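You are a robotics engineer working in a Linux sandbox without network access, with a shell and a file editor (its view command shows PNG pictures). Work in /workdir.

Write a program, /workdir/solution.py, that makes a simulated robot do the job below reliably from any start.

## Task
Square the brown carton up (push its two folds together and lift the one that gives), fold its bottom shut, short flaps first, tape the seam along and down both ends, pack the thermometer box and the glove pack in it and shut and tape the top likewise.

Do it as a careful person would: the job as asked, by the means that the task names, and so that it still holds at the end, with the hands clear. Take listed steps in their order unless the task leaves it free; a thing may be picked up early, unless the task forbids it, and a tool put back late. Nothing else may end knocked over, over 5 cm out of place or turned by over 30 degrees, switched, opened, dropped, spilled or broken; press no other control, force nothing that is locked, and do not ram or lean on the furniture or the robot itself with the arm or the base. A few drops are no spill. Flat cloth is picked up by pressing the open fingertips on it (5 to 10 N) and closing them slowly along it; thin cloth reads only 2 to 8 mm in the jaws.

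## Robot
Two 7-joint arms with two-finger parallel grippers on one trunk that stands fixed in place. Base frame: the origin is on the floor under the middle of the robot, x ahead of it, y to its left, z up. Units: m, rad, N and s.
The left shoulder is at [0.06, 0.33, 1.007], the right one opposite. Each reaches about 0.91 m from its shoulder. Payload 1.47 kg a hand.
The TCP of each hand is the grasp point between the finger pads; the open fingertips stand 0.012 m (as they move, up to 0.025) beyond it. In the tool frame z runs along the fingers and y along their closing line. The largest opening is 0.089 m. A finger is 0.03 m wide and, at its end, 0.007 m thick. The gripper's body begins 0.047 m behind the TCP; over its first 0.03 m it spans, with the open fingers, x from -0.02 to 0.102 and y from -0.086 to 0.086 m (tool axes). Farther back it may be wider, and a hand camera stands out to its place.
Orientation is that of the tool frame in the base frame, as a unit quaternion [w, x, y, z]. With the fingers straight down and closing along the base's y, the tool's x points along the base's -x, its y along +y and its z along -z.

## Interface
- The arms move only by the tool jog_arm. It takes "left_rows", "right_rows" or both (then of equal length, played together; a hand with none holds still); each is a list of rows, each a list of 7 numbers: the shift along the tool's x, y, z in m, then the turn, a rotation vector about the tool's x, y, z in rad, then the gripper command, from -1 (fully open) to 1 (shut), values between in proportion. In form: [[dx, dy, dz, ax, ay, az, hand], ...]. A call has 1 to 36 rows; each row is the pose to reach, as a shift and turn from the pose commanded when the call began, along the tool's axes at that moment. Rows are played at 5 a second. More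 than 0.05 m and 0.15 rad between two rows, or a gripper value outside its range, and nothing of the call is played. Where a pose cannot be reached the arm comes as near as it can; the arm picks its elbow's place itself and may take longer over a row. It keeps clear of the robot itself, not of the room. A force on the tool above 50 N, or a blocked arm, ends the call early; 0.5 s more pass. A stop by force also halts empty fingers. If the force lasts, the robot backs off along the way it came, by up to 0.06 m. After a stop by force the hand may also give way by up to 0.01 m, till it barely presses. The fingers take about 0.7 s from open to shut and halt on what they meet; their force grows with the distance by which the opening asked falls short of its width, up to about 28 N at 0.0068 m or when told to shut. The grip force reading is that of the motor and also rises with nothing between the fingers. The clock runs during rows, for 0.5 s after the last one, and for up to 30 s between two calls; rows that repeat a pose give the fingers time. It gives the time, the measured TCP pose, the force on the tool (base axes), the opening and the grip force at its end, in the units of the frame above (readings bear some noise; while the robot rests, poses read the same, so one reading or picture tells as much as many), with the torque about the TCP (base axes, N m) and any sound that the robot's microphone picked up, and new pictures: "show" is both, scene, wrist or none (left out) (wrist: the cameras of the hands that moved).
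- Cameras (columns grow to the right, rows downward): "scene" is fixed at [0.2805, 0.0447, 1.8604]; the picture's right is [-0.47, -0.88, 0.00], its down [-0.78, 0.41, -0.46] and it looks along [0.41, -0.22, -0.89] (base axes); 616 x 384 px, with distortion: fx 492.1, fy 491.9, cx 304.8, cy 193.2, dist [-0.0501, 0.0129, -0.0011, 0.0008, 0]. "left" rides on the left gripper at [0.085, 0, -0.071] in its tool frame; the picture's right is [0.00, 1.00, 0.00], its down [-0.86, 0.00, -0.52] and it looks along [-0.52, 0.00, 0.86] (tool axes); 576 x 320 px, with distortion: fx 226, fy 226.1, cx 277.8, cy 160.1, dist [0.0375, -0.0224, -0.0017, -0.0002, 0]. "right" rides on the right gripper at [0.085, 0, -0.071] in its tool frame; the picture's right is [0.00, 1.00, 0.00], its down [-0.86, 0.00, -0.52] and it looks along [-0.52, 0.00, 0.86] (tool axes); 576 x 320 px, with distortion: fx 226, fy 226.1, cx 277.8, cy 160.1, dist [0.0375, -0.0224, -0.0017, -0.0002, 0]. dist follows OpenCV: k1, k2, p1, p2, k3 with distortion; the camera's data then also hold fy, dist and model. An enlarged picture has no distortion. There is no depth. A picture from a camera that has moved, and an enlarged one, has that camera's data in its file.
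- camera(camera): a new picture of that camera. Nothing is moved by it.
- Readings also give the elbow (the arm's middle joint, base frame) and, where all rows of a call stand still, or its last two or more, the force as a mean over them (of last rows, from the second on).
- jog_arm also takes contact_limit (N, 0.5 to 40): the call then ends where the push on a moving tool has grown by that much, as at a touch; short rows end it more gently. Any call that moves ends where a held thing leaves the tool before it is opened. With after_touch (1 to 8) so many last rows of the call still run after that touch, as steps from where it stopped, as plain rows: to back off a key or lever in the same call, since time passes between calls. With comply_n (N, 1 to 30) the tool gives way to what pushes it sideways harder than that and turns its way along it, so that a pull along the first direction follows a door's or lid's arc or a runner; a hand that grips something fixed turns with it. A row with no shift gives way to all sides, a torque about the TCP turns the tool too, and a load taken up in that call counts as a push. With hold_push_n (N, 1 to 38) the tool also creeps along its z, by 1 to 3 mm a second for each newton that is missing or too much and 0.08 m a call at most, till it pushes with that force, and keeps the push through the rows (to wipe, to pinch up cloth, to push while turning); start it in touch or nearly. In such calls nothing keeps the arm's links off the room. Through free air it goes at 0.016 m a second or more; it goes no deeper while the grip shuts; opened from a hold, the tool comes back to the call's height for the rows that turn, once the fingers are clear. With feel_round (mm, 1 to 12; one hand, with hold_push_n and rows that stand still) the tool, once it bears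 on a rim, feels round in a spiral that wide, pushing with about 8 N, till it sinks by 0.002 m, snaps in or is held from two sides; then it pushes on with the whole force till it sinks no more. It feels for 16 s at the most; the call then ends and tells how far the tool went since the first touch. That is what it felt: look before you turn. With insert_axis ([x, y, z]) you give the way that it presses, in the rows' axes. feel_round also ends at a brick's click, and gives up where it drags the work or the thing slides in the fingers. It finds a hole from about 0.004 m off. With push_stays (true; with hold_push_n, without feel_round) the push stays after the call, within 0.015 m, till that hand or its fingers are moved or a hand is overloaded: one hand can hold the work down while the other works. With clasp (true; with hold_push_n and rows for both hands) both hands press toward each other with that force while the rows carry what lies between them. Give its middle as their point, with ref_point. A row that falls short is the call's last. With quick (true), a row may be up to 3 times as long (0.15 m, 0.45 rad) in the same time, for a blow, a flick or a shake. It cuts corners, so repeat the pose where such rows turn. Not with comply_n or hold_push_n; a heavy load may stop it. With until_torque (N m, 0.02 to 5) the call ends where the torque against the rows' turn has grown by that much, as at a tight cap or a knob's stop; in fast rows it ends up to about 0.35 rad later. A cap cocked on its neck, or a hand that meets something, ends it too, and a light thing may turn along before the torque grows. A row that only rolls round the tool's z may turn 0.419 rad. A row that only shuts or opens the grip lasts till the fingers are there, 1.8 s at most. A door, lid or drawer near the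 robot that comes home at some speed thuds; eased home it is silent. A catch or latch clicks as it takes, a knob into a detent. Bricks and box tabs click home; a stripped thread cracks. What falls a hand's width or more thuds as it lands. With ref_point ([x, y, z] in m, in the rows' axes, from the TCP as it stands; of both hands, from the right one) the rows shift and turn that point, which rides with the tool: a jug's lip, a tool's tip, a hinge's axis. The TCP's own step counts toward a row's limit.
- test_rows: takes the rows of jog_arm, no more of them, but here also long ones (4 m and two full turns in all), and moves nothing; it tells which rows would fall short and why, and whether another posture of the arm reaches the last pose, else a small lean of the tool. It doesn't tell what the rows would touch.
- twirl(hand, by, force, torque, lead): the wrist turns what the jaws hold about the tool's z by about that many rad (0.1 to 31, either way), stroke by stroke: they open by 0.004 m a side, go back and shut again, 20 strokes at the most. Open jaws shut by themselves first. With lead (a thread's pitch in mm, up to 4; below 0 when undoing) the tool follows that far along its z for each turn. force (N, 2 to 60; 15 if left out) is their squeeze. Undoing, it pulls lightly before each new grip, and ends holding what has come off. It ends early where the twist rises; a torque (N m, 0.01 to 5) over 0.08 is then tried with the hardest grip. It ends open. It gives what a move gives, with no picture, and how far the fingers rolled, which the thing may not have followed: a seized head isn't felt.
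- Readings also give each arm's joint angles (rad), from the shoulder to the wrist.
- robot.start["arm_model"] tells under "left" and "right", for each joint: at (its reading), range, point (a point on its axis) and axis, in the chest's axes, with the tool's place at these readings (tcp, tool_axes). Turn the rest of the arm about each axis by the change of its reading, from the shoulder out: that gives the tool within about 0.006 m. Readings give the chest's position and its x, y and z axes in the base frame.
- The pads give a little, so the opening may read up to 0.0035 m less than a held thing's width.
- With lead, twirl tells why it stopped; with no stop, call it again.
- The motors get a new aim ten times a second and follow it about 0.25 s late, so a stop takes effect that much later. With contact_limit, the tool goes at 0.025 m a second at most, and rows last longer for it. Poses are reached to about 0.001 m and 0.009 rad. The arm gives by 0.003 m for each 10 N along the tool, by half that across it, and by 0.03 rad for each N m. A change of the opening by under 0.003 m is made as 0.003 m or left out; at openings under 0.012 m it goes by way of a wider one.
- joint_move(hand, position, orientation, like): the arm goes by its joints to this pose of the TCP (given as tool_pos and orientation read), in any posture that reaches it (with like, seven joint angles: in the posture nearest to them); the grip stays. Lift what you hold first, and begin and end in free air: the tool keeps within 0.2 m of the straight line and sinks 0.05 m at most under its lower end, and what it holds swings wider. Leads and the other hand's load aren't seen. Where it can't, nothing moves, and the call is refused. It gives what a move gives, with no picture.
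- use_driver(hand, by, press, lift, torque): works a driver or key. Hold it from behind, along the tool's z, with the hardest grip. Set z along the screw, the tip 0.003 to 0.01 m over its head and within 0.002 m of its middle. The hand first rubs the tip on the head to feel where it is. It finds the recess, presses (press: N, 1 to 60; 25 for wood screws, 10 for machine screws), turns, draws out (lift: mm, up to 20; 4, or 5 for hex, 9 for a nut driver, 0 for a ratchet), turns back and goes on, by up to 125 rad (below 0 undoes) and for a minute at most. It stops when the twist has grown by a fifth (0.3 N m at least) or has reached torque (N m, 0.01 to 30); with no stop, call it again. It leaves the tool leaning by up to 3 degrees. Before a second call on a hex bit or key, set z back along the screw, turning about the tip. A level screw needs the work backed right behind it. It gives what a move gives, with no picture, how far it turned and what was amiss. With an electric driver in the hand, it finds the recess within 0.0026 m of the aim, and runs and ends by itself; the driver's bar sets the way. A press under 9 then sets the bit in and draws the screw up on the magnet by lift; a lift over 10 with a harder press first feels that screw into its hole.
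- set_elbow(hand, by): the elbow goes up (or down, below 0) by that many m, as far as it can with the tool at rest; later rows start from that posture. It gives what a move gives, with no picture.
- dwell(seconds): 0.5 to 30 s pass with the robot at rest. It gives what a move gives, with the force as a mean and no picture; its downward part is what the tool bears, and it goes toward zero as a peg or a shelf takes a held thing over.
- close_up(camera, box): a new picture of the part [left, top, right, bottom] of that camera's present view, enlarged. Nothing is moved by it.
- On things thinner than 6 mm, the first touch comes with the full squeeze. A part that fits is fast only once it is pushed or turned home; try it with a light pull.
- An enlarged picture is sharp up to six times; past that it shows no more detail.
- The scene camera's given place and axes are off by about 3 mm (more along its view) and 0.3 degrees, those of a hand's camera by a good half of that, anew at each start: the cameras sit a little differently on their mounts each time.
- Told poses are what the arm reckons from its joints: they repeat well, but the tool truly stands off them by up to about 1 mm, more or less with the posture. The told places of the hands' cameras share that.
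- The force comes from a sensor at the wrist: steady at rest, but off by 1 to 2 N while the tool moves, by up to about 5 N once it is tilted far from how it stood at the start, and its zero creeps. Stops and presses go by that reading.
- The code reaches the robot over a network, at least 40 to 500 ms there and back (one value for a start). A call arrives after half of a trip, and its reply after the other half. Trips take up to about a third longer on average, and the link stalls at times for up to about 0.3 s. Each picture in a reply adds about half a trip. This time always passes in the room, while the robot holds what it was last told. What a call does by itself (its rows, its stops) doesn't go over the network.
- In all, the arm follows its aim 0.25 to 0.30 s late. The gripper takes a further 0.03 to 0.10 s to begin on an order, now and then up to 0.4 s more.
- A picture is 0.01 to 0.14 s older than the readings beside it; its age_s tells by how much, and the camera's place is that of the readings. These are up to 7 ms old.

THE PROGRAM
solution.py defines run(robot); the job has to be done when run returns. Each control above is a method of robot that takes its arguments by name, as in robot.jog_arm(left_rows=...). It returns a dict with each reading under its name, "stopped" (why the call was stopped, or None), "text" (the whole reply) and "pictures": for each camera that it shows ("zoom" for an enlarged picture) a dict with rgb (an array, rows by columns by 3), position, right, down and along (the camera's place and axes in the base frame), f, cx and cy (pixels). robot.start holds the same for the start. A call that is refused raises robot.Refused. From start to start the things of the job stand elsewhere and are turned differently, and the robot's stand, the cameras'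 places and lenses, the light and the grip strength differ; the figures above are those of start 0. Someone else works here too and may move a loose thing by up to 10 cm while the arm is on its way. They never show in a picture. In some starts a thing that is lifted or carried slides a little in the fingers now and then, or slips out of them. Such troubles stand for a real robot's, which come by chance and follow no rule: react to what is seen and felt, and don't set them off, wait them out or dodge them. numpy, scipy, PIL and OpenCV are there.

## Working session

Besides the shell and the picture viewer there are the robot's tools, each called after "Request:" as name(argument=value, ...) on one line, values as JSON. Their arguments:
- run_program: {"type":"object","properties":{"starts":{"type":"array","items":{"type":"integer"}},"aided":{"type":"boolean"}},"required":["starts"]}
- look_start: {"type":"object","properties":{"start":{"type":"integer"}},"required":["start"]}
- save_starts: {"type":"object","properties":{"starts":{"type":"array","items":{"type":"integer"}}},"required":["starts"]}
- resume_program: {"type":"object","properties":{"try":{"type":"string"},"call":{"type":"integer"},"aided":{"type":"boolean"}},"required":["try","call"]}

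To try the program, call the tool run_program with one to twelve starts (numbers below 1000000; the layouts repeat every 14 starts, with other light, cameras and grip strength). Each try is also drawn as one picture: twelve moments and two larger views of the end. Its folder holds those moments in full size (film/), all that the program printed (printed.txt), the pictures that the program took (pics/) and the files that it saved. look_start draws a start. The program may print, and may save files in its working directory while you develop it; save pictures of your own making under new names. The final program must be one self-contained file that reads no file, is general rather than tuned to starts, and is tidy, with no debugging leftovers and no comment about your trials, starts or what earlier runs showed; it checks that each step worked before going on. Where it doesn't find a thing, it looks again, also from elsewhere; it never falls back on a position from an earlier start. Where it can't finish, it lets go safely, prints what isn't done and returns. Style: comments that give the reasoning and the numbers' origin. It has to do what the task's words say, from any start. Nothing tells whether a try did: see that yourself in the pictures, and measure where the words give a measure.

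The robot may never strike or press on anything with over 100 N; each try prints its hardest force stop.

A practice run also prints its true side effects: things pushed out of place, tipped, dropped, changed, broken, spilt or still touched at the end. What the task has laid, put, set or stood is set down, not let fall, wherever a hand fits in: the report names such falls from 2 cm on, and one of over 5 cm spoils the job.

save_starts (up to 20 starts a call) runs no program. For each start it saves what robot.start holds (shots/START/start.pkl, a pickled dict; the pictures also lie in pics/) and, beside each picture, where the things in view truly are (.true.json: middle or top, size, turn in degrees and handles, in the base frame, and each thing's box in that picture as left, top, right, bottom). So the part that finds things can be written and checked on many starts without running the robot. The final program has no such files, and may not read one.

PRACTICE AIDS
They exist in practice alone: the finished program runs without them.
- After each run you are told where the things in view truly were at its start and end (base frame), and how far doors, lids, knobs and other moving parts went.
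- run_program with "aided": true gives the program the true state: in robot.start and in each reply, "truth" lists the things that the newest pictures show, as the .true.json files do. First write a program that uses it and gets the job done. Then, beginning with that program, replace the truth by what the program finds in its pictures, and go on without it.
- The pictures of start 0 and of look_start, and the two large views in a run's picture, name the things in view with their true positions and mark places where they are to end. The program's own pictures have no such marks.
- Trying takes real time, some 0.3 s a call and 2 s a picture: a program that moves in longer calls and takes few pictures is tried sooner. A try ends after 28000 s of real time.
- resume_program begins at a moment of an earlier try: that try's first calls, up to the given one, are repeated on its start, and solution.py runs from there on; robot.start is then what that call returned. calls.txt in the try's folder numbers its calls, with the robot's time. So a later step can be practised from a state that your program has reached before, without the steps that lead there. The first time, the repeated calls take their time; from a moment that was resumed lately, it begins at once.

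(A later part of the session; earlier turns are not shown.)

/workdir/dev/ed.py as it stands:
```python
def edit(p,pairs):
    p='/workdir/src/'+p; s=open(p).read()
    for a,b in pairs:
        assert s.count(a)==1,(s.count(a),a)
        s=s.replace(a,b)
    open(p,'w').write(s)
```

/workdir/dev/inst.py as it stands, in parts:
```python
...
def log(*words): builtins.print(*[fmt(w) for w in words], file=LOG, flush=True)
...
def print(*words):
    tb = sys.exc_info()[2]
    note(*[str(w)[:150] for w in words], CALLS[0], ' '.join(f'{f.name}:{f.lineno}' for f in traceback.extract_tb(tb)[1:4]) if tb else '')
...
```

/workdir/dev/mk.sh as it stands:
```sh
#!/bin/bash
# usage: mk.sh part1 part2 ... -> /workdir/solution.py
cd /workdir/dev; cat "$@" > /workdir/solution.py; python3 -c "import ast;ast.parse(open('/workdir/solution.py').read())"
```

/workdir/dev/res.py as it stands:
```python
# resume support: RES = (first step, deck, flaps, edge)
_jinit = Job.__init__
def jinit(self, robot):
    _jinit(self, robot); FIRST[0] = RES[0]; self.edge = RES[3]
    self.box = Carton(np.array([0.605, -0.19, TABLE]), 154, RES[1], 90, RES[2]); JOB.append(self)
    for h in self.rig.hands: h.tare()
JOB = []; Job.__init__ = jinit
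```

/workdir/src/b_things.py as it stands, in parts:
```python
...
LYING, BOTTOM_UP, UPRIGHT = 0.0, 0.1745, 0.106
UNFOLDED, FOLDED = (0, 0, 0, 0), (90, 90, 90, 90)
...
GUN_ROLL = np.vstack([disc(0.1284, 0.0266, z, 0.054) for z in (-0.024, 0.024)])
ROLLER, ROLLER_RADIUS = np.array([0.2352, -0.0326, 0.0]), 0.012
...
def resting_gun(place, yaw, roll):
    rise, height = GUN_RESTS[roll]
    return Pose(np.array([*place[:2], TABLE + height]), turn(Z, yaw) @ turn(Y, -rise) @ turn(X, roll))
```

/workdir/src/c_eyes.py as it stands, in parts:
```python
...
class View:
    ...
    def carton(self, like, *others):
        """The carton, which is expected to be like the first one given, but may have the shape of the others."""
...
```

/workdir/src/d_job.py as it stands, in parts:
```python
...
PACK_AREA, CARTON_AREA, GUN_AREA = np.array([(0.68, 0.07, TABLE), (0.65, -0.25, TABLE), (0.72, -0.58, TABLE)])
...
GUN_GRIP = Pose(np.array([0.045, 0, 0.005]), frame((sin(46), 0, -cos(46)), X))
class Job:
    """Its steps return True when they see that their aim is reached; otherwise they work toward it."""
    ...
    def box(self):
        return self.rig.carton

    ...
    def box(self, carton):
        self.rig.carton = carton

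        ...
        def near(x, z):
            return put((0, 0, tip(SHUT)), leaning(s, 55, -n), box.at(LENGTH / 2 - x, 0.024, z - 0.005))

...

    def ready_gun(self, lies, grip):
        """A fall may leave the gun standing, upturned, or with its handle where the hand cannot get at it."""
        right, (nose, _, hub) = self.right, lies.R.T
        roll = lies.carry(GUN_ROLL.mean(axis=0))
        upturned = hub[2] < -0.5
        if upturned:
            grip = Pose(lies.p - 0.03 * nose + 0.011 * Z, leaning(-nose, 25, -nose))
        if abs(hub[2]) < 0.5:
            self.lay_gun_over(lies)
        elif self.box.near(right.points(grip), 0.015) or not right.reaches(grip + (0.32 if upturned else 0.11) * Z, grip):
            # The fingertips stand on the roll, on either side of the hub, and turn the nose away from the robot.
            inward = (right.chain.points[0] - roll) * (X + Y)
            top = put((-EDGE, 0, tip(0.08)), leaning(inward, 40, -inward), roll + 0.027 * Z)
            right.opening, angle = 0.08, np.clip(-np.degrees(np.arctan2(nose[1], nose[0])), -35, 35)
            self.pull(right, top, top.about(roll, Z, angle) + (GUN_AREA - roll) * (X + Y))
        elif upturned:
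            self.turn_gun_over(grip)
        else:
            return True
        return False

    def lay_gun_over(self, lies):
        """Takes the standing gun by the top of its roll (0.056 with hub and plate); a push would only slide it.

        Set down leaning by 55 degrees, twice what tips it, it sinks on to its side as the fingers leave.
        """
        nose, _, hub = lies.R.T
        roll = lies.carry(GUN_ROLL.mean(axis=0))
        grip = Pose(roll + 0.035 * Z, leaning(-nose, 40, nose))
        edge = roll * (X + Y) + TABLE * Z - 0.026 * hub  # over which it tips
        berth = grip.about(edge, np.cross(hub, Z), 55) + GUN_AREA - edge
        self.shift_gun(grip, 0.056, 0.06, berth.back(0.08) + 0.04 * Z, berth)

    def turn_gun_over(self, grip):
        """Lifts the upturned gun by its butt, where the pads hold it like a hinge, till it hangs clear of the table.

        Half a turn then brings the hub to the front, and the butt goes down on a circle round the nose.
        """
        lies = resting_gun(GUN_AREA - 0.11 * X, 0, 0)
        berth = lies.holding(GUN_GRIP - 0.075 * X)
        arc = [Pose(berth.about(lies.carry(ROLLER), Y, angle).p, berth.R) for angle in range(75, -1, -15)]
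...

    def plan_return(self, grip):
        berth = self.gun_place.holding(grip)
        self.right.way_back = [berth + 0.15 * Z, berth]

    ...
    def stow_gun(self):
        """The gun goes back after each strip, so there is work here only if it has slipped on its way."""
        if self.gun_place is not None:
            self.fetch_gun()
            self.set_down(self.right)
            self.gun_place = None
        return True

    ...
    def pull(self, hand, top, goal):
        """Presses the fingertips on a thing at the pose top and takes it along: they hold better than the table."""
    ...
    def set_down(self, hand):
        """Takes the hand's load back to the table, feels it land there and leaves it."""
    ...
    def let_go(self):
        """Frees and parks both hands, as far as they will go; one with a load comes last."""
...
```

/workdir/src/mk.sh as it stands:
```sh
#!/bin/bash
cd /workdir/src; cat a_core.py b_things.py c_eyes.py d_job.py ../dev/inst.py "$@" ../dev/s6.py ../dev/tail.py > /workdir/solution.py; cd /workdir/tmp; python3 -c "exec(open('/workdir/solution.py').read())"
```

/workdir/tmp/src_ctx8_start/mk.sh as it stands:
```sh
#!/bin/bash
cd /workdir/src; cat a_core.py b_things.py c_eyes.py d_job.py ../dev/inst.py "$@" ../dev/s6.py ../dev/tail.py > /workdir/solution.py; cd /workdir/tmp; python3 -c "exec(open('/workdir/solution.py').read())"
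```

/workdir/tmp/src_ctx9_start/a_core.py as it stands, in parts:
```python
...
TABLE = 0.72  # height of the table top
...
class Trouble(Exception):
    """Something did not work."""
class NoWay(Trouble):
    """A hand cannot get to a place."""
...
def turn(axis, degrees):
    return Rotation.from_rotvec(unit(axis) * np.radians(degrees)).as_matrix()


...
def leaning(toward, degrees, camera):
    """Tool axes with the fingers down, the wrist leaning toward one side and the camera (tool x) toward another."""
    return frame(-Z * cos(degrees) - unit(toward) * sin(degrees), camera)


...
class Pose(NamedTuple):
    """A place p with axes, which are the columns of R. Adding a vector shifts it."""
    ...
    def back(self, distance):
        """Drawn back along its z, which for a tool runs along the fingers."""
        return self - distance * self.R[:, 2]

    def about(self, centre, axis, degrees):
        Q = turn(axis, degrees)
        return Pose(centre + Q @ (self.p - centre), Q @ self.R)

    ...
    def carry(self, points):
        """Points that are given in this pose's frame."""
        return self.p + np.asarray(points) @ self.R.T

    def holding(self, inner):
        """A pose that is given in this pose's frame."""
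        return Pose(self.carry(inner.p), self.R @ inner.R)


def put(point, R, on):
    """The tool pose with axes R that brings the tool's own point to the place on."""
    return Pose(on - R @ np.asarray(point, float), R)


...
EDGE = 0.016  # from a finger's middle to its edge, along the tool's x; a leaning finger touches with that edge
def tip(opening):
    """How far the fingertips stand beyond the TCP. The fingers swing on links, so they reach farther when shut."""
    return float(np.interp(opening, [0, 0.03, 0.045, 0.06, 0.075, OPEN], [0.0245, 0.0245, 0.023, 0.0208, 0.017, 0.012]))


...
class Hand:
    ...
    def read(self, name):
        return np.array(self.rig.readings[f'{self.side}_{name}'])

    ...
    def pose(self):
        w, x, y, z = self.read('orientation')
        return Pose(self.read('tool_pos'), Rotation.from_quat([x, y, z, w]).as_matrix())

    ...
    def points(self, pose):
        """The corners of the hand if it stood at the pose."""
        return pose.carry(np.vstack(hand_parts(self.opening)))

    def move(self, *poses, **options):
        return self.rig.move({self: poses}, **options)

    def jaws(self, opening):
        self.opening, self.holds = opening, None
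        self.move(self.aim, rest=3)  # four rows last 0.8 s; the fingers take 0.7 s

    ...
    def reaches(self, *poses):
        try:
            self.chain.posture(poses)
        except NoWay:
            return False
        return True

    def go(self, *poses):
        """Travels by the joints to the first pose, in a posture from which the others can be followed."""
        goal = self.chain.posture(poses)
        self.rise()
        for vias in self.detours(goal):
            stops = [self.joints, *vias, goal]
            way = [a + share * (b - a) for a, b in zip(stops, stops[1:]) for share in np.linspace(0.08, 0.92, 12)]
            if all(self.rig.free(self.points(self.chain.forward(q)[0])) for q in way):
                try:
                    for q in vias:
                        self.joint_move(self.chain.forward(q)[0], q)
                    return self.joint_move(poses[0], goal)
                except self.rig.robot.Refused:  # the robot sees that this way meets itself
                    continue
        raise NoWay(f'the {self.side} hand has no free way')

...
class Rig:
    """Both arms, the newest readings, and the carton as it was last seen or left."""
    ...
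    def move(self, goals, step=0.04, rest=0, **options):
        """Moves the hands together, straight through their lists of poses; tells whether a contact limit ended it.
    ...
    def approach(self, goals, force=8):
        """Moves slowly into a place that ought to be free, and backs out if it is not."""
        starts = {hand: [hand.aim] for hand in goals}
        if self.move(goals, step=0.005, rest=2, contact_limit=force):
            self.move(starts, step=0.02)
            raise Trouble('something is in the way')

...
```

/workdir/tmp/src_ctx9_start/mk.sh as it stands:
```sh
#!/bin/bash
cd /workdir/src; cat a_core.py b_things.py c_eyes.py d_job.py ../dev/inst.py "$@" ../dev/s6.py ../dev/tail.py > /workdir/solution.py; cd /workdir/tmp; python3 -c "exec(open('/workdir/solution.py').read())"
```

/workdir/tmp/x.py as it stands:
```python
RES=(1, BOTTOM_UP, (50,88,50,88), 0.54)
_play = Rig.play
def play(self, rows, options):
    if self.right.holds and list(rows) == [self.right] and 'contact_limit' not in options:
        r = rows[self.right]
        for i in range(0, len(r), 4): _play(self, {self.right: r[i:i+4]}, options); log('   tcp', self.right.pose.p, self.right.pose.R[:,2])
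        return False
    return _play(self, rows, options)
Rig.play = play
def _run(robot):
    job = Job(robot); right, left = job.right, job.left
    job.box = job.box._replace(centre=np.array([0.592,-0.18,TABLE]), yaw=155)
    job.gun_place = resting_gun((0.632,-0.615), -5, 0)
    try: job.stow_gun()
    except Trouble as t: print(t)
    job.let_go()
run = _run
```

Request:
resume_program(try="070_start137", call=161, aided=true)

```text
start 137: the program ran to its end; ended at 444 s after 5 calls; force stops 0; side effects: none; picture: runs/071_start137/film.png
truly, at the start (base frame, m): thermometer box middle [0.63, 0.018, 0.74], turned -16.0 degrees; brown carton inside top [0.644, -0.174, 0.793], turned -86.0 degrees; glove pack middle [0.759, 0.149, 0.739], turned -15.0 degrees; brown carton back bottom flap middle [0.612, -0.316, 0.731], turned to 0.0 degrees (shut 90.0, open 0.0); brown carton front bottom flap middle [0.602, -0.177, 0.722], turned to 0.0 degrees (shut 90.0, open 0.0); brown carton left bottom flap middle [0.603, -0.142, 0.728], turned to 0.0 degrees (shut 90.0, open 0.0); brown carton right bottom flap middle [0.619, -0.351, 0.724], turned to -0.0 degrees (shut 90.0, open 0.0)
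truly, at the end (base frame, m): brown carton middle [0.623, -0.118, 0.841], turned 155.0 degrees; thermometer box middle [0.63, 0.018, 0.74], turned -16.0 degrees; brown carton inside top [0.593, -0.183, 0.886], turned 155.0 degrees; glove pack middle [0.759, 0.149, 0.739], turned -15.0 degrees; brown carton back bottom flap middle [0.571, -0.221, 0.914], turned to 52.3 degrees (shut 90.0, open 0.0); brown carton back wall middle [0.559, -0.247, 0.841], turned to 91.8 degrees (shut 90.0, open 0.0); brown carton right bottom flap middle [0.526, -0.154, 0.889], turned to 88.2 degrees (shut 90.0, open 0.0); brown carton right wall middle [0.494, -0.138, 0.841], turned to 88.2 degrees (shut 90.0, open 0.0); brown carton front bottom flap middle [0.611, -0.144, 0.914], turned to 52.4 degrees (shut 90.0, open 0.0); brown carton left bottom flap middle [0.656, -0.212, 0.889], turned to 88.2 degrees (shut 90.0, open 0.0); brown carton back top flap middle [0.559, -0.247, 0.755], turned to 0.5 degrees (shut 90.0, open 0.0); brown carton right top flap middle [0.494, -0.138, 0.759], turned to -0.0 degrees (shut 90.0, open 0.0); brown carton left wall middle [0.688, -0.228, 0.841], turned to 88.2 degrees (shut 90.0, open 0.0)
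truly, parts that move: brown carton back bottom flap turns from 90 (shut) to 0 (open) degrees: 0 at the start, -4.8 to 90.3 on the way, 52.3 at the end; brown carton front bottom flap turns from 90 (shut) to 0 (open) degrees: 0 at the start, -4.2 to 90.3 on the way, 52.4 at the end; brown carton left bottom flap turns from 90 (shut) to 0 (open) degrees: 0 at the start, 0 to 94.4 on the way, 88.2 at the end; brown carton right bottom flap turns from 90 (shut) to 0 (open) degrees: -0 at the start, -0 to 94.6 on the way, 88.2 at the end; brown carton back wall turns from 90 (shut) to 0 (open) degrees: 178 at the start, 75.2 to 178 on the way, 91.8 at the end; brown carton left wall turns from 90 (shut) to 0 (open) degrees: 2 at the start, 2 to 104.8 on the way, 88.2 at the end; brown carton right wall turns from 90 (shut) to 0 (open) degrees: 2 at the start, 2 to 104.8 on the way, 88.2 at the end; brown carton back top flap turns from 90 (shut) to 0 (open) degrees: 0 at the start, -1.5 to 1.5 on the way, 0.5 at the end
the right hand has no free way 4 stow_gun:1295 fetch_gun:1162 take:1444
STEPS
```

```bash
cd /workdir; cat runs/071_start137/log.txt | cut -c1-250; cat dev/mock.py | head -60
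```

```text
1 take:1440 [0,0,0]40 [0,0,0]89 bB52 fB52 lB88 rB88 sk88 Th(0.630,0.018,0.740,-16,0) Gl(0.759,0.149,0.739,-15,0)   
2 take:1440 [0,0,1]40 [0,0,0]89 bB52 lB88 sk88 Th(0.630,0.018,0.740,-16,0) Gl(0.759,0.149,0.739,-15,0) Gun(0.712,-0.311,0.747,15,176)   
3 SEE 1 right gun [ 0.612 -0.32   0.741] y14.6 | [[ 0.617 -0.318  0.741]] 15.
4 pull:1460 [0,0,1]40 [0,0,0]80 bB52 lB88 sk88 Th(0.630,0.018,0.740,-16,0) Gl(0.759,0.149,0.739,-15,0) Gun(0.712,-0.311,0.747,15,176)   
NOTE the right hand has no free way 4 stow_gun:1295 fetch_gun:1162 take:1444
5 let_go:1492 [0,-1,0]40 [0,0,0]80 bB52 fB52 lB88 rB88 sk88 Th(0.630,0.018,0.740,-16,0) Gl(0.759,0.149,0.739,-15,0)   
NOTE STEPS 
import sys,pickle,time,traceback
for f in ('a_core','b_things','c_eyes','d_job'): exec(open(f'/workdir/src/{f}.py').read())
np.set_printoptions(precision=3, suppress=True, linewidth=170)
def note(*a): pass
def where():
    f=sys._getframe(2)
    while f:
        if isinstance(f.f_locals.get('self'),Job): return f'{f.f_code.co_name}:{f.f_lineno}'
        f=f.f_back
class Mock:
    class Refused(Exception): pass
    def __init__(s):
        s.start=pickle.load(open('/workdir/shots/4/start.pkl','rb')); s.ch={h:Chain(s.start,h) for h in('left','right')}
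        s.q={h:np.array(s.start[h+'_joint angles']) for h in s.ch}; s.P={h:s.ch[h].forward(s.q[h])[0] for h in s.ch}; s.w={h:OPEN for h in s.ch}; s.bad={}; s.near={}
    def r(s):
        o={'stopped':None,'pictures':{}}
        for h in s.ch:
            x,y,z,w=Rotation.from_matrix(s.P[h].R).as_quat(); o.update({h+'_tool_pos':s.P[h].p,h+'_orientation':[w,x,y,z],h+'_joint angles':s.q[h],h+'_grip_width':max(s.w[h],.0035)})
        return o
    def joint_move(s,hand,position,orientation,like):
        w,x,y,z=orientation; s.P[hand]=Pose(np.array(position),Rotation.from_quat([x,y,z,w]).as_matrix()); s.q[hand]=np.array(like); return s.r()
    def jog_arm(s,**k):
        for h in s.ch:
            P0=s.P[h]
            for row in k.get(h+'_rows',[]):
                P=Pose(P0.carry(row[:3]),P0.R@cv2.Rodrigues(np.array(row[3:6]))[0]); q=s.ch[h].solve(P,s.q[h])
                if q is None: s.bad.setdefault(where()+h[0],s.q[h].round(1))
                else: s.q[h]=q
                s.P[h]=P; s.w[h]=(1-row[6])/2*OPEN
        return s.r()
Hand.press=lambda s,way,f,*a: s.move(s.aim+.004*way)
Hand.touch=lambda s,g,f=3: s.move(g) and False
def trial(x,y,yaw,edge,packs=(((.79,-.027),3),((.76,.149),-15)),gun=((.75,-.67),32)):
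    m=Mock(); j=Job(m); Job.at_work=lambda s,skew=90:Carton(np.array([x,y,TABLE])+.05*cos(skew)*heading(yaw),yaw,s.box.deck or BOTTOM_UP,skew,s.box.flaps); res=[]
    class V:
        def table_edge(s): return edge
        def carton(s,like,*o): return like
        def taped(s,*a): return 2
        def pack(s,p,floor=TABLE):
            c,a=packs[PACKS.index(p)]; return Pose(np.array([*c,TABLE]),turn(Z,a)) if floor==TABLE else Pose(j.box.centre,np.eye(3))
        def gun(s): return Pose(np.array([*gun[0],.749]),turn(Z,gun[1]))
        def held_gun(s,t,g): return g
    global View; View=V; j.eyes.view=lambda c:V()
    Hand.width=property(lambda s:(lambda w,f: w if w>.004 else f.f_locals['width'] if f.f_code.co_name=='take' else w)(float(s.read('grip_width')),sys._getframe(1)))
    def force(s):
        n=sys._getframe(1).f_code.co_name
        return 12*j.box.s if n=='push_folds' else (10 if s.side=='right' else -10)*j.box.n if n=='flip' else np.zeros(3)
    Hand.force=property(force)
    k=[0]; fc=j.find_carton
    def find(*o):
        if sys._getframe(1).f_code.co_name=='turn_over' and abs(j.box.skew-90)<8 and j.box.deck==UPRIGHT and not k[0]: k[0]=1; j.box=j.box._replace(centre=j.box.centre+[.02,-.01,0])
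        return fc(*o)
    j.find_carton=find
    for name,step in j.steps():
        try: step()
        except Trouble as e:
            res.append((name,str(e)[:40],[f'{f.name}:{f.lineno}' for f in traceback.extract_tb(e.__traceback__)][1:-1][-2:]))
            break
    print((x,y,yaw,edge),res,m.bad,flush=True)
if __name__=='__main__':
```

```bash
cd /workdir/src; cat > /tmp/e.py <<'E'
s=open('d_job.py').read()
a=s.index('    def ready_gun('); b=s.index('    def plan_return(')
s=s[:a]+'''    def ready_gun(self, lies, grip):
        """A fall may leave the gun standing, upturned, or with its handle where the hand cannot get at it."""
        nose, _, hub = lies.R.T
        butt = Pose(lies.p - 0.03 * nose + 0.011 * Z, leaning(-nose, 25, -nose))
        if hub[2] > 0.5 and self.right.gets_to(grip + 0.11 * Z, grip):
            return True
        if abs(hub[2]) < 0.5:
            self.lay_gun_over(lies)
        elif hub[2] < 0 and self.right.gets_to(butt + 0.32 * Z, butt):
            self.turn_gun_over(butt)
        else:
            self.pull_gun(lies)
        return False

    def pull_gun(self, lies):
        """The fingertips stand on the roll, either side of its middle, and turn the nose away from the robot.

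        The hand leans toward its shoulder, or as far round from there as the carton demands.
        """
        right, roll = self.right, lies.carry(GUN_ROLL.mean(axis=0))
        right.opening, angle = 0.08, np.clip(-np.degrees(np.arctan2(lies.R[1, 0], lies.R[0, 0])), -35, 35)
        for aside, lean in itertools.product((0, 25, 50, 75), (40, 55)):
            side = turn(Z, aside) @ (right.chain.points[0] - roll) * (X + Y)
            top = put((-EDGE, 0, tip(0.08)), leaning(side, lean, -side), roll + 0.027 * Z)
            goal = top.about(roll, Z, angle) + (GUN_AREA - roll) * (X + Y)
            if right.gets_to(top.back(0.13), top, goal):
                return self.pull(right, top, goal)
        raise NoWay('the tape gun is out of reach')

    def lay_gun_over(self, lies):
        """Takes the standing gun by the top of its roll (0.056 with hub and plate); a push would only slide it.

        Set down leaning by 55 degrees, twice what tips it, it sinks on to its side as the fingers leave.
        """
        nose, _, hub = lies.R.T
        roll = lies.carry(GUN_ROLL.mean(axis=0))
        grip = Pose(roll + 0.035 * Z, leaning(-nose, 40, nose))
        edge = roll * (X + Y) + TABLE * Z - 0.026 * hub  # over which it tips
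        berth = grip.about(edge, np.cross(hub, Z), 55) + GUN_AREA - edge
        self.shift_gun(grip, 0.056, 0.06, berth.back(0.08) + 0.04 * Z, berth)

    def turn_gun_over(self, grip):
        """Lifts the upturned gun by its butt, where the pads hold it like a hinge, till it hangs clear of the table.

        Half a turn then brings the hub to the front, and the butt goes down on a circle round the nose.
        """
        lies = resting_gun(GUN_AREA - 0.11 * X, 0, 0)
        berth = lies.holding(GUN_GRIP - 0.075 * X)
        arc = [Pose(berth.about(lies.carry(ROLLER), Y, angle).p, berth.R) for angle in range(75, -1, -15)]
        self.shift_gun(grip, 0.022, 0.32, arc[0] + 0.05 * Z, *arc)

    def shift_gun(self, grip, width, lift, *way):
        right, opening = self.right, min(width + 0.04, 0.08)
        right.opening, right.way_back = opening, way
        right.go(grip + 0.11 * Z, grip, grip + lift * Z)
        self.rig.approach({right: [grip]})
        if not right.grip('tape gun', width, 0.008):
            right.jaws(opening)
            raise Trouble('the tape gun is not to be gripped')
        right.move(grip + lift * Z, step=0.02, rest=2)
        self.set_down(right)

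'''+s[b:]
open('d_job.py','w').write(s)
exec(open('/workdir/dev/ed.py').read())
edit('a_core.py',[("""    def go(self, *poses):""","""    def gets_to(self, *poses):
        \"\"\"Whether the poses are clear of the carton and within reach.\"\"\"
        return not any(self.rig.carton.near(self.points(pose), 0.015) for pose in poses) and self.reaches(*poses)

    def go(self, *poses):""")])
E
python3 /tmp/e.py; ./mk.sh ../dev/res.py ../tmp/x.py
```

```text
(no output)
```

Request:
resume_program(try="070_start137", call=161, aided=true)

```text
start 137: the program ran to its end; ended at 581 s after 60 calls; force stops 0; side effects: none; picture: runs/072_start137/film.png
truly, at the start (base frame, m): thermometer box middle [0.63, 0.018, 0.74], turned -16.0 degrees; brown carton inside top [0.644, -0.174, 0.793], turned -86.0 degrees; glove pack middle [0.759, 0.149, 0.739], turned -15.0 degrees; brown carton back bottom flap middle [0.612, -0.316, 0.731], turned to 0.0 degrees (shut 90.0, open 0.0); brown carton front bottom flap middle [0.602, -0.177, 0.722], turned to 0.0 degrees (shut 90.0, open 0.0); brown carton left bottom flap middle [0.603, -0.142, 0.728], turned to 0.0 degrees (shut 90.0, open 0.0); brown carton right bottom flap middle [0.619, -0.351, 0.724], turned to -0.0 degrees (shut 90.0, open 0.0)
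truly, at the end (base frame, m): brown carton middle [0.623, -0.118, 0.841], turned 155.0 degrees; thermometer box middle [0.63, 0.018, 0.74], turned -16.0 degrees; brown carton inside top [0.593, -0.183, 0.886], turned 155.0 degrees; glove pack middle [0.759, 0.149, 0.739], turned -15.0 degrees; brown carton back bottom flap middle [0.571, -0.221, 0.914], turned to 52.3 degrees (shut 90.0, open 0.0); brown carton back wall middle [0.559, -0.247, 0.841], turned to 91.8 degrees (shut 90.0, open 0.0); brown carton right bottom flap middle [0.526, -0.154, 0.889], turned to 88.2 degrees (shut 90.0, open 0.0); brown carton right wall middle [0.494, -0.138, 0.841], turned to 88.2 degrees (shut 90.0, open 0.0); brown carton front bottom flap middle [0.611, -0.144, 0.914], turned to 52.4 degrees (shut 90.0, open 0.0); brown carton left bottom flap middle [0.656, -0.212, 0.889], turned to 88.2 degrees (shut 90.0, open 0.0); brown carton back top flap middle [0.559, -0.247, 0.755], turned to 0.5 degrees (shut 90.0, open 0.0); brown carton right top flap middle [0.494, -0.138, 0.759], turned to -0.0 degrees (shut 90.0, open 0.0); brown carton left wall middle [0.688, -0.228, 0.841], turned to 88.2 degrees (shut 90.0, open 0.0)
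truly, parts that move: brown carton back bottom flap turns from 90 (shut) to 0 (open) degrees: 0 at the start, 0 to 52.3 on the way, 52.3 at the end; brown carton front bottom flap turns from 90 (shut) to 0 (open) degrees: 0 at the start, 0 to 52.4 on the way, 52.4 at the end; brown carton left bottom flap turns from 90 (shut) to 0 (open) degrees: 0 at the start, 0 to 88.2 on the way, 88.2 at the end; brown carton right bottom flap turns from 90 (shut) to 0 (open) degrees: -0 at the start, -0 to 88.2 on the way, 88.2 at the end; brown carton back wall turns from 90 (shut) to 0 (open) degrees: 91.8 at the start, 91.8 to 91.8 on the way, 91.8 at the end; brown carton right wall turns from 90 (shut) to 0 (open) degrees: 88.2 at the start, 88.2 to 88.2 on the way, 88.2 at the end; brown carton back top flap turns from 90 (shut) to 0 (open) degrees: 0.5 at the start, 0.5 to 0.5 on the way, 0.5 at the end; brown carton right top flap turns from 90 (shut) to 0 (open) degrees: -0 at the start, -0 to -0 on the way, -0 at the end
STEPS
```

```bash
cd /workdir; cat > dev/gl.sh <<'E'
#!/bin/bash
# gun-only log of the newest (or named) run
d=$(ls -dt /workdir/runs/${1}* | head -1)
sed -E 's/ (b|f|l|r)[BT]-?[0-9]+//g; s/ sk[0-9]+//; s/(Th|Gl)\([^)]*\) //g; s/ +/ /g; s/\[ /[/g; s/([^0-9])0\.([0-9])/\1.\2/g; s/ t(0|90|180)\b//; s/^([0-9]+ [a-z_]+):[0-9]+ \S+/\1/' $d/log.txt | grep -v TAPE | tr '\n' '~' | sed 's/~ tcp/ tcp/g' | tr '~' '\n' | cut -c1-170
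E
chmod +x dev/gl.sh; dev/gl.sh
```

```text
1 take [0,0,0]89 C[.591 -.182 .841] y155 
2 take [0,0,0]89 Gun(.712,-.311,.747,15,176) C[.591 -.182 .841] y155 
3 SEE 1 right gun [.612 -.321 .741] y14.9 | [[.617 -.318 .741]] 15.
4 pull [0,0,0]80 Gun(.712,-.311,.747,15,176) C[.591 -.182 .841] y155 
5 pull [0,0,0]80 Gun(.712,-.311,.747,15,176) C[.591 -.182 .841] y155 
6 pull [0,0,0]80 Gun(.712,-.311,.747,15,176) C[.591 -.182 .841] y155 
7 pull [0,0,0]80 Gun(.712,-.311,.747,15,176) C[.591 -.182 .841] y155 
8 pull [0,0,0]80 Gun(.712,-.311,.747,15,176) C[.591 -.182 .841] y155 
9 pull [1,0,3]80 Gun(.712,-.311,.747,15,176) C[.591 -.182 .841] y155 
10 pull [2,1,6]80 Gun(.712,-.311,.747,15,176) C[.591 -.182 .841] y155 
11 pull [3,1,7]81 Gun(.712,-.311,.747,15,176) C[.591 -.182 .841] y155 
12 pull [0,0,0]80 Gun(.701,-.437,.747,40,176) C[.591 -.182 .841] y155 
13 pull [0,0,0]80 Gun(.701,-.437,.747,40,176) C[.591 -.182 .841] y155 
14 pull [0,0,0]80 Gun(.701,-.437,.747,40,176) C[.591 -.182 .841] y155 
15 take [0,0,0]89 Gun(.701,-.437,.747,40,176) C[.591 -.182 .841] y155 
16 take [0,0,0]89 Gun(.701,-.437,.747,40,176) C[.591 -.182 .841] y155 
17 SEE 2 right gun [.611 -.492 .741] y39.5 | [[.619 -.484 .741]] 40.
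18 shift_gun [0,0,0]62 Gun(.701,-.437,.747,40,176) C[.591 -.182 .841] y155 
19 shift_gun [0,0,0]62 Gun(.701,-.437,.747,40,176) C[.591 -.182 .841] y155 
20 shift_gun [0,0,0]62 Gun(.701,-.437,.747,40,176) C[.591 -.182 .841] y155 
21 shift_gun [1,-1,0]22 Gun(.702,-.438,.747,40,176) C[.591 -.182 .841] y155 
22 shift_gun [0,0,-3]22 Gun(.702,-.439,.784,40,164) C[.591 -.182 .841] y155  tcp [.588 -.511 .829] [.327 .272 -.905]
23 shift_gun [1,0,-3]22 Gun(.688,-.449,.826,40,145) C[.591 -.182 .841] y155  tcp [.588 -.511 .91 ] [.333 .278 -.901]
24 shift_gun [0,0,-4]22 Gun(.660,-.473,.867,41,120) C[.591 -.182 .841] y155  tcp [.588 -.511 .99 ] [.333 .278 -.901]
25 shift_gun [0,0,-4]22 Gun(.659,-.474,.947,40,119) C[.591 -.182 .841] y155  tcp [.588 -.511 1.07 ] [.334 .276 -.901]
26 shift_gun [0,0,-4]22 Gun(.659,-.474,.947,40,119) C[.591 -.182 .841] y155  tcp [.588 -.511 1.07 ] [.334 .276 -.901]
27 set_down [0,0,-4]22 Gun(.700,-.482,.952,35,117) C[.591 -.182 .841] y155  tcp [.62 -.523 1.068] [.411 .249 -.877]
28 set_down [0,0,-4]22 Gun(.739,-.491,.955,28,106) C[.591 -.182 .841] y155  tcp [.653 -.535 1.066] [.493 .211 -.844]
29 set_down [0,0,-4]22 Gun(.774,-.503,.954,21,90) C[.591 -.182 .841] y155  tcp [.685 -.546 1.063] [.556 .165 -.814]
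30 set_down [0,0,-4]22 Gun(.808,-.518,.952,14,73) C[.591 -.182 .841] y155  tcp [.717 -.557 1.061] [.618 .117 -.778]
31 set_down [0,0,-4]22 Gun(.842,-.538,.950,7,56) C[.591 -.182 .841] y155  tcp [.75 -.568 1.059] [.675 .065 -.735]
32 set_down [0,0,-4]22 Gun(.852,-.563,.928,-1,61) F[.623 -.118 .841] y155  tcp [.782 -.58 1.056] [.715 .001 -.699]
33 set_down [0,0,-4]22 Gun(.835,-.563,.872,-1,61) C[.591 -.182 .841] y155  tcp [.765 -.58 1. ] [.719 0. -.695]
34 set_down [2,0,4]22 Gun(.784,-.564,.856,-1,55) C[.591 -.182 .841] y155  tcp [.703 -.58 .979] [.739 -.003 -.674]
35 set_down [2,1,2]22 Gun(.759,-.566,.832,-1,38) C[.591 -.182 .841] y155  tcp [.65 -.581 .929] [.727 -.01 -.686]
36 set_down [1,1,1]22 Gun(.739,-.565,.803,-1,23) C[.591 -.182 .841] y155  tcp [.612 -.58 .873] [.724 -.007 -.689]
37 set_down [1,0,0]22 Gun(.724,-.564,.770,0,9) C[.591 -.182 .841] y155  tcp [.587 -.581 .81 ] [.727 -.001 -.686]
38 set_down [1,0,0]22 Gun(.720,-.564,.754,-1,2) C[.591 -.182 .841] y155  tcp [.58 -.58 .781] [.727 -.006 -.686]
39 set_down [1,1,0]22 Gun(.719,-.565,.749,0,0) C[.591 -.182 .841] y155 STOP stopped in row 6 (right hand): the force on the to
40 set_down [1,0,0]46 Gun(.719,-.565,.749,-1,0) C[.591 -.182 .841] y155 
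41 set_down [1,0,0]46 Gun(.719,-.565,.749,-1,0) C[.591 -.182 .841] y155 
42 take [1,0,0]88 Gun(.719,-.565,.749,-1,0) C[.591 -.182 .841] y155 
43 take [0,0,0]88 Gun(.719,-.565,.749,-1,0) C[.591 -.182 .841] y155 
44 SEE 3 right gun [.623 -.585 .749] y-.4 | [[.626 -.581 .749]] -1.
45 take [0,0,0]60 Gun(.719,-.565,.749,-1,0) C[.591 -.182 .841] y155 
46 take [0,0,0]60 Gun(.719,-.565,.749,-1,0) C[.591 -.182 .841] y155 
47 SEE 4 right gun [.627 -.579 .749] y-.4 | [[.626 -.581 .749]] -1.
48 take [0,0,0]60 Gun(.719,-.565,.749,-1,0) C[.591 -.182 .841] y155 
49 take [1,0,0]60 Gun(.719,-.565,.749,-1,0) C[.591 -.182 .841] y155 
50 take [1,1,1]22 Gun(.719,-.563,.749,-1,0) C[.591 -.182 .841] y155 
51 fetch_gun [0,0,-4]22 Gun(.719,-.562,.822,-1,1) C[.591 -.182 .841] y155  tcp [.671 -.579 .828] [.712 -.007 -.702]
52 fetch_gun [0,0,-4]22 Gun(.720,-.563,.898,-1,1) C[.591 -.182 .841] y155  tcp [.672 -.58 .904] [.718 -.008 -.696]
53 fetch_gun [0,0,-4]22 Gun(.720,-.563,.898,-1,1) C[.591 -.182 .841] y155  tcp [.672 -.58 .904] [.718 -.008 -.696]
54 set_down [1,0,-3]22 Gun(.726,-.605,.898,-5,1) C[.591 -.182 .841] y155  tcp [.677 -.619 .904] [.715 -.061 -.697]
55 set_down [0,1,-4]22 Gun(.726,-.606,.828,-5,1) C[.591 -.182 .841] y155  tcp [.677 -.62 .834] [.716 -.061 -.695]
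56 set_down [0,0,-4]22 Gun(.727,-.606,.773,-5,1) C[.591 -.182 .841] y155  tcp [.677 -.619 .779] [.715 -.061 -.697]
57 set_down [1,0,-2]22 Gun(.727,-.606,.749,-5,0) C[.591 -.182 .841] y155 STOP stopped in row 11 (right hand): the force on the t
58 set_down [1,0,0]47 Gun(.727,-.607,.749,-5,0) C[.591 -.182 .841] y155 
59 set_down [1,0,0]47 Gun(.727,-.607,.749,-5,0) C[.591 -.182 .841] y155 
60 let_go [0,0,0]47 C[.591 -.182 .841] y155 
NOTE STEPS 
```

```bash
cd /workdir/src; cat > ../tmp/x.py <<'E'
RES=(6, UPRIGHT, FOLDED, 0.51)
def _run(robot):
    job = Job(robot); right, left = job.right, job.left
    job.box = job.box._replace(centre=np.array([0.596,-0.18,TABLE]), yaw=160, flaps=(47,88,47,88))
    job.gun_place = resting_gun(PLACE, YAW, 0)
    try: job.stow_gun()
    except Trouble as t: print(t)
    job.let_go()
run = _run
E
grep "gun \[" ../runs/070_start144/log.txt | head -2; sed -n 424,427p ../runs/070_start144/calls.txt
```

```text
145 SEE 11 right gun [ 0.693 -0.553  0.749] y10.9 | [[ 0.693 -0.552  0.749]] 11.
148 SEE 12 right gun [ 0.695 -0.551  0.749] y11.2 | [[ 0.693 -0.552  0.749]] 11.
424 1123.1 s joint_move
425 1126.2 s joint_move
426 1126.4 s camera
427 1133.8 s joint_move
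```

```bash
cd /workdir/src; sed -i 's/PLACE, YAW/(0.693,-0.552), 11/' ../tmp/x.py; ./mk.sh ../dev/res.py ../tmp/x.py
```

```text
(no output)
```

Request:
resume_program(try="070_start144", call=424, aided=true)

```text
start 144: the program ran to its end; ended at 1197 s after 25 calls; force stops 0; side effects: none; picture: runs/073_start144/film.png
truly, at the start (base frame, m): thermometer box middle [0.649, 0.009, 0.74], turned 4.0 degrees; brown carton inside top [0.642, -0.149, 0.793], turned -87.0 degrees; glove pack middle [0.721, 0.098, 0.739], turned 6.0 degrees; brown carton back bottom flap middle [0.607, -0.291, 0.731], turned to 0.0 degrees (shut 90.0, open 0.0); brown carton back wall middle [0.694, -0.286, 0.731], turned to 178.0 degrees (shut 90.0, open 0.0); brown carton front bottom flap middle [0.601, -0.151, 0.722], turned to 0.0 degrees (shut 90.0, open 0.0); brown carton left bottom flap middle [0.603, -0.116, 0.728], turned to 0.0 degrees (shut 90.0, open 0.0); brown carton left wall middle [0.685, -0.112, 0.728], turned to 2.0 degrees (shut 90.0, open 0.0); brown carton back top flap middle [0.78, -0.282, 0.731], turned to 0.0 degrees (shut 90.0, open 0.0); brown carton front top flap middle [0.773, -0.143, 0.722], turned to 0.0 degrees (shut 90.0, open 0.0); brown carton left top flap middle [0.768, -0.108, 0.728], turned to 0.0 degrees (shut 90.0, open 0.0); red tape gun middle [0.781, -0.517, 0.749], turned 11.0 degrees
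truly, at the end (base frame, m): brown carton middle [0.618, -0.112, 0.772], turned -20.0 degrees; thermometer box middle [0.598, -0.184, 0.747], turned -22.0 degrees; glove pack middle [0.596, -0.184, 0.786], turned -22.0 degrees; brown carton back top flap middle [0.586, -0.215, 0.823], turned to 90.0 degrees (shut 90.0, open 0.0); brown carton left top flap middle [0.53, -0.154, 0.819], turned to 89.8 degrees (shut 90.0, open 0.0); brown carton back wall middle [0.574, -0.248, 0.772], turned to 92.6 degrees (shut 90.0, open 0.0); brown carton left wall middle [0.496, -0.143, 0.772], turned to 87.4 degrees (shut 90.0, open 0.0); brown carton front top flap middle [0.605, -0.145, 0.823], turned to 90.2 degrees (shut 90.0, open 0.0)
truly, parts that move: brown carton back bottom flap turns from 90 (shut) to 0 (open) degrees: 0 at the start, -5.3 to 90.3 on the way, 90 at the end; brown carton back wall turns from 90 (shut) to 0 (open) degrees: 178 at the start, 75.4 to 178 on the way, 92.6 at the end; brown carton front bottom flap turns from 90 (shut) to 0 (open) degrees: 0 at the start, -3.5 to 90.3 on the way, 90 at the end; brown carton left bottom flap turns from 90 (shut) to 0 (open) degrees: 0 at the start, 0 to 94.5 on the way, 89.7 at the end; brown carton left wall turns from 90 (shut) to 0 (open) degrees: 2 at the start, 2 to 104.6 on the way, 87.4 at the end; brown carton back top flap turns from 90 (shut) to 0 (open) degrees: 0 at the start, -51.9 to 90.2 on the way, 90 at the end; brown carton front top flap turns from 90 (shut) to 0 (open) degrees: 0 at the start, -49.9 to 90.3 on the way, 90.2 at the end; brown carton left top flap turns from 90 (shut) to 0 (open) degrees: 0 at the start, -1 to 94.4 on the way, 89.8 at the end
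the tape gun has slipped out of the right hand 24 stow_gun:1307 fetch_gun:1166 take:1456
STEPS
```

```bash
cd /workdir; dev/gl.sh | sed -E 's/ [CF]\[.*\] y-?[0-9]+//' | uniq -f3
```

```text
1 take [0,0,0]89 
2 SEE 1 right gun [.73 -.304 .741] y51.2 | None None
3 pull [0,0,0]80 
4 pull [-1,0,0]80 Gun(.805,-.240,.747,51,176) 
7 pull [0,-1,2]80 Gun(.805,-.240,.748,51,176) 
8 pull [1,-2,3]81 Gun(.804,-.239,.748,51,176) 
9 pull [1,-2,4]81 Gun(.805,-.239,.748,51,177) 
10 pull [1,-2,5]81 Gun(.805,-.239,.749,51,176) 
11 pull [1,-2,6]81 Gun(.805,-.238,.749,51,176) 
12 pull [1,-2,7]81 Gun(.805,-.239,.749,51,176) 
13 pull [-1,-2,6]81 Gun(.749,-.440,.748,42,174) 
14 pull [1,-1,7]81 Gun(.698,-.591,.748,27,174) 
15 pull [0,1,0]80 Gun(.692,-.590,.747,25,176) 
18 SEE 2 right gun [.595 -.616 .741] y24.0 | [[.6 -.613 .741]] 25.
19 shift_gun [0,0,0]62 Gun(.692,-.590,.747,25,176) 
22 shift_gun [1,-1,3]22 Gun(.692,-.591,.747,24,176) 
23 shift_gun [0,0,-4]22 Gun(.632,-.617,.943,25,113) 
24 set_down [0,0,0]0 Gun(.894,-.346,.747,-8,176) thud STOP stopped in row 20 (right hand): the held thing lef
NOTE the tape gun has slipped out of the right hand 24 stow_gun:1307 fetch_gun:1166 take:1456
25 let_go [1,0,0]0 
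NOTE STEPS 
```

```bash
cd /workdir/src; cat > ../dev/chunk.py <<'E'
_play = Rig.play
def play(self, rows, options):
    if self.right.holds and list(rows) == [self.right] and 'contact_limit' not in options:
        r = rows[self.right]
        for i in range(0, len(r), 4): _play(self, {self.right: r[i:i+4]}, options); log('   tcp', self.right.pose.p, self.right.pose.R[:,2], 'y%.2f' % self.right.pose.R[2,1])
        return False
    return _play(self, rows, options)
Rig.play = play
E
./mk.sh ../dev/res.py ../dev/chunk.py ../tmp/x.py
```

```text
(no output)
```

Request:
resume_program(try="070_start144", call=424, aided=true)

```text
start 144: the program ran to its end; ended at 1209 s after 36 calls; force stops 0; side effects: none; picture: runs/074_start144/film.png
truly, at the start (base frame, m): thermometer box middle [0.649, 0.009, 0.74], turned 4.0 degrees; brown carton inside top [0.642, -0.149, 0.793], turned -87.0 degrees; glove pack middle [0.721, 0.098, 0.739], turned 6.0 degrees; brown carton back bottom flap middle [0.607, -0.291, 0.731], turned to 0.0 degrees (shut 90.0, open 0.0); brown carton back wall middle [0.694, -0.286, 0.731], turned to 178.0 degrees (shut 90.0, open 0.0); brown carton front bottom flap middle [0.601, -0.151, 0.722], turned to 0.0 degrees (shut 90.0, open 0.0); brown carton left bottom flap middle [0.603, -0.116, 0.728], turned to 0.0 degrees (shut 90.0, open 0.0); brown carton left wall middle [0.685, -0.112, 0.728], turned to 2.0 degrees (shut 90.0, open 0.0); brown carton back top flap middle [0.78, -0.282, 0.731], turned to 0.0 degrees (shut 90.0, open 0.0); brown carton front top flap middle [0.773, -0.143, 0.722], turned to 0.0 degrees (shut 90.0, open 0.0); brown carton left top flap middle [0.768, -0.108, 0.728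], turned to 0.0 degrees (shut 90.0, open 0.0); red tape gun middle [0.781, -0.517, 0.749], turned 11.0 degrees
truly, at the end (base frame, m): brown carton middle [0.618, -0.112, 0.772], turned -20.0 degrees; brown carton back top flap middle [0.586, -0.215, 0.823], turned to 90.0 degrees (shut 90.0, open 0.0); brown carton left top flap middle [0.53, -0.154, 0.819], turned to 89.8 degrees (shut 90.0, open 0.0); brown carton back wall middle [0.574, -0.248, 0.772], turned to 92.6 degrees (shut 90.0, open 0.0); brown carton left wall middle [0.496, -0.143, 0.772], turned to 87.4 degrees (shut 90.0, open 0.0); brown carton front top flap middle [0.605, -0.145, 0.823], turned to 90.2 degrees (shut 90.0, open 0.0)
truly, parts that move: brown carton back bottom flap turns from 90 (shut) to 0 (open) degrees: 0 at the start, 0 to 90 on the way, 90 at the end; brown carton back wall turns from 90 (shut) to 0 (open) degrees: 178 at the start, 92.6 to 178 on the way, 92.6 at the end; brown carton front bottom flap turns from 90 (shut) to 0 (open) degrees: 0 at the start, 0 to 0 on the way, 0 at the end; brown carton left bottom flap turns from 90 (shut) to 0 (open) degrees: 0 at the start, 0 to 0 on the way, 0 at the end; brown carton left wall turns from 90 (shut) to 0 (open) degrees: 2 at the start, 2 to 87.4 on the way, 87.4 at the end; brown carton back top flap turns from 90 (shut) to 0 (open) degrees: 0 at the start, 0 to 90 on the way, 90 at the end; brown carton front top flap turns from 90 (shut) to 0 (open) degrees: 0 at the start, 0 to 90.2 on the way, 90.2 at the end; brown carton left top flap turns from 90 (shut) to 0 (open) degrees: 0 at the start, 0 to 89.8 on the way, 89.8 at the end
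the tape gun has slipped out of the right hand 35 stow_gun:1307 fetch_gun:1166 take:1456
STEPS
```

```bash
cd /workdir; dev/gl.sh | sed -E 's/ [CF]\[[^]]*\] y-?[0-9]+//' | uniq -f3 | sed -n '12,45p'
```

```text
15 pull [0,0,0]80 Gun(.691,-.591,.747,27,176) 
18 SEE 2 right gun [.595 -.62 .741] y26.3 | [[.6 -.618 .741]] 27.
19 shift_gun [0,0,0]62 Gun(.691,-.591,.747,27,176) 
22 shift_gun [0,0,0]22 Gun(.692,-.592,.748,27,176) 
23 shift_gun [0,0,-3]22 Gun(.690,-.592,.785,27,164)  tcp [.568 -.633 .829] [.38 .191 -.905] y.00
24 shift_gun [0,0,-4]22 Gun(.676,-.599,.827,27,144)  tcp [.568 -.634 .909] [.392 .191 -.9 ] y-.00
25 shift_gun [0,0,-5]22 Gun(.638,-.617,.866,27,116)  tcp [.568 -.633 .989] [.39 .191 -.901] y-.00
26 shift_gun [0,0,-5]22 Gun(.638,-.617,.946,27,116)  tcp [.568 -.633 1.07 ] [.39 .191 -.901] y-.00
27 shift_gun [0,0,-4]22 Gun(.638,-.617,.946,27,116)  tcp [.568 -.633 1.07 ] [.392 .192 -.9 ] y-.00
28 set_down [0,0,-4]22 Gun(.672,-.609,.949,21,115)  tcp [.594 -.626 1.067] [.434 .162 -.887] y-.20
29 set_down [0,0,-4]22 Gun(.716,-.597,.953,15,106)  tcp [.631 -.618 1.065] [.494 .125 -.86 ] y-.43
30 set_down [0,1,-4]22 Gun(.756,-.586,.955,9,91)  tcp [.666 -.61 1.063] [.553 .093 -.828] y-.56
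31 set_down [0,0,-4]22 Gun(.794,-.574,.955,6,74)  tcp [.701 -.6 1.061] [.61 .066 -.79 ] y-.55
32 set_down [0,0,-4]22 Gun(.830,-.567,.954,2,57)  tcp [.737 -.591 1.06 ] [.663 .039 -.747] y-.38
33 set_down [0,0,-4]22 Gun(.835,-.560,.930,4,63)  tcp [.772 -.582 1.057] [.709 .003 -.706] y-.08
34 set_down [0,0,-4]22 Gun(.845,-.563,.929,0,62)  tcp [.781 -.58 1.056] [.721 .003 -.693] y-.00
35 set_down [-1,0,0]0 Gun(.675,-.533,.770,-5,90) STOP stopped in row 4 (right hand): the held thing left
NOTE the tape gun has slipped out of the right hand 35 stow_gun:1307 fetch_gun:1166 take:1456
36 let_go [0,0,0]0 
NOTE STEPS 
```

```bash
cd /workdir/src; cat > ../tmp/x.py <<'E'
RES=(6, UPRIGHT, (47,88,47,88), 0.51)
_j2 = Job.__init__
def j2(self, robot):
    _j2(self, robot); self.box = self.box._replace(centre=np.array([0.596,-0.18,TABLE]), yaw=160)
    self.gun_place = resting_gun((0.693,-0.552), 11, 0)
Job.__init__ = j2
E
./mk.sh ../dev/res.py ../tmp/x.py
```

```text
(no output)
```

Request:
resume_program(try="070_start144", call=424, aided=true)

```text
start 144: the program ran to its end; ended at 1280 s after 56 calls; force stops 0; side effects: none; picture: runs/075_start144/film.png
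truly, at the start (base frame, m): thermometer box middle [0.649, 0.009, 0.74], turned 4.0 degrees; brown carton inside top [0.642, -0.149, 0.793], turned -87.0 degrees; glove pack middle [0.721, 0.098, 0.739], turned 6.0 degrees; brown carton back bottom flap middle [0.607, -0.291, 0.731], turned to 0.0 degrees (shut 90.0, open 0.0); brown carton back wall middle [0.694, -0.286, 0.731], turned to 178.0 degrees (shut 90.0, open 0.0); brown carton front bottom flap middle [0.601, -0.151, 0.722], turned to 0.0 degrees (shut 90.0, open 0.0); brown carton left bottom flap middle [0.603, -0.116, 0.728], turned to 0.0 degrees (shut 90.0, open 0.0); brown carton left wall middle [0.685, -0.112, 0.728], turned to 2.0 degrees (shut 90.0, open 0.0); brown carton back top flap middle [0.78, -0.282, 0.731], turned to 0.0 degrees (shut 90.0, open 0.0); brown carton front top flap middle [0.773, -0.143, 0.722], turned to 0.0 degrees (shut 90.0, open 0.0); brown carton left top flap middle [0.768, -0.108, 0.728], turned to 0.0 degrees (shut 90.0, open 0.0); red tape gun middle [0.781, -0.517, 0.749], turned 11.0 degrees
truly, at the end (base frame, m): brown carton middle [0.618, -0.112, 0.772], turned -20.0 degrees; brown carton back top flap middle [0.586, -0.215, 0.823], turned to 90.0 degrees (shut 90.0, open 0.0); brown carton left top flap middle [0.53, -0.154, 0.819], turned to 89.8 degrees (shut 90.0, open 0.0); brown carton back wall middle [0.574, -0.248, 0.772], turned to 92.6 degrees (shut 90.0, open 0.0); brown carton left wall middle [0.496, -0.143, 0.772], turned to 87.4 degrees (shut 90.0, open 0.0); brown carton front top flap middle [0.605, -0.145, 0.823], turned to 90.2 degrees (shut 90.0, open 0.0)
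truly, parts that move: brown carton back bottom flap turns from 90 (shut) to 0 (open) degrees: 0 at the start, 0 to 90 on the way, 90 at the end; brown carton back wall turns from 90 (shut) to 0 (open) degrees: 178 at the start, 92.6 to 178 on the way, 92.6 at the end; brown carton front bottom flap turns from 90 (shut) to 0 (open) degrees: 0 at the start, 0 to 0 on the way, 0 at the end; brown carton left bottom flap turns from 90 (shut) to 0 (open) degrees: 0 at the start, 0 to 0 on the way, 0 at the end; brown carton left wall turns from 90 (shut) to 0 (open) degrees: 2 at the start, 2 to 87.4 on the way, 87.4 at the end; brown carton back top flap turns from 90 (shut) to 0 (open) degrees: 0 at the start, 0 to 90 on the way, 90 at the end; brown carton front top flap turns from 90 (shut) to 0 (open) degrees: 0 at the start, 0 to 90.2 on the way, 90.2 at the end; brown carton left top flap turns from 90 (shut) to 0 (open) degrees: 0 at the start, 0 to 89.8 on the way, 89.8 at the end
While trying to put the tape gun back: the tape gun has slipped out of the right hand 39 f:1591 stow_gun:1308 set_down:1482
STEPS 55
```

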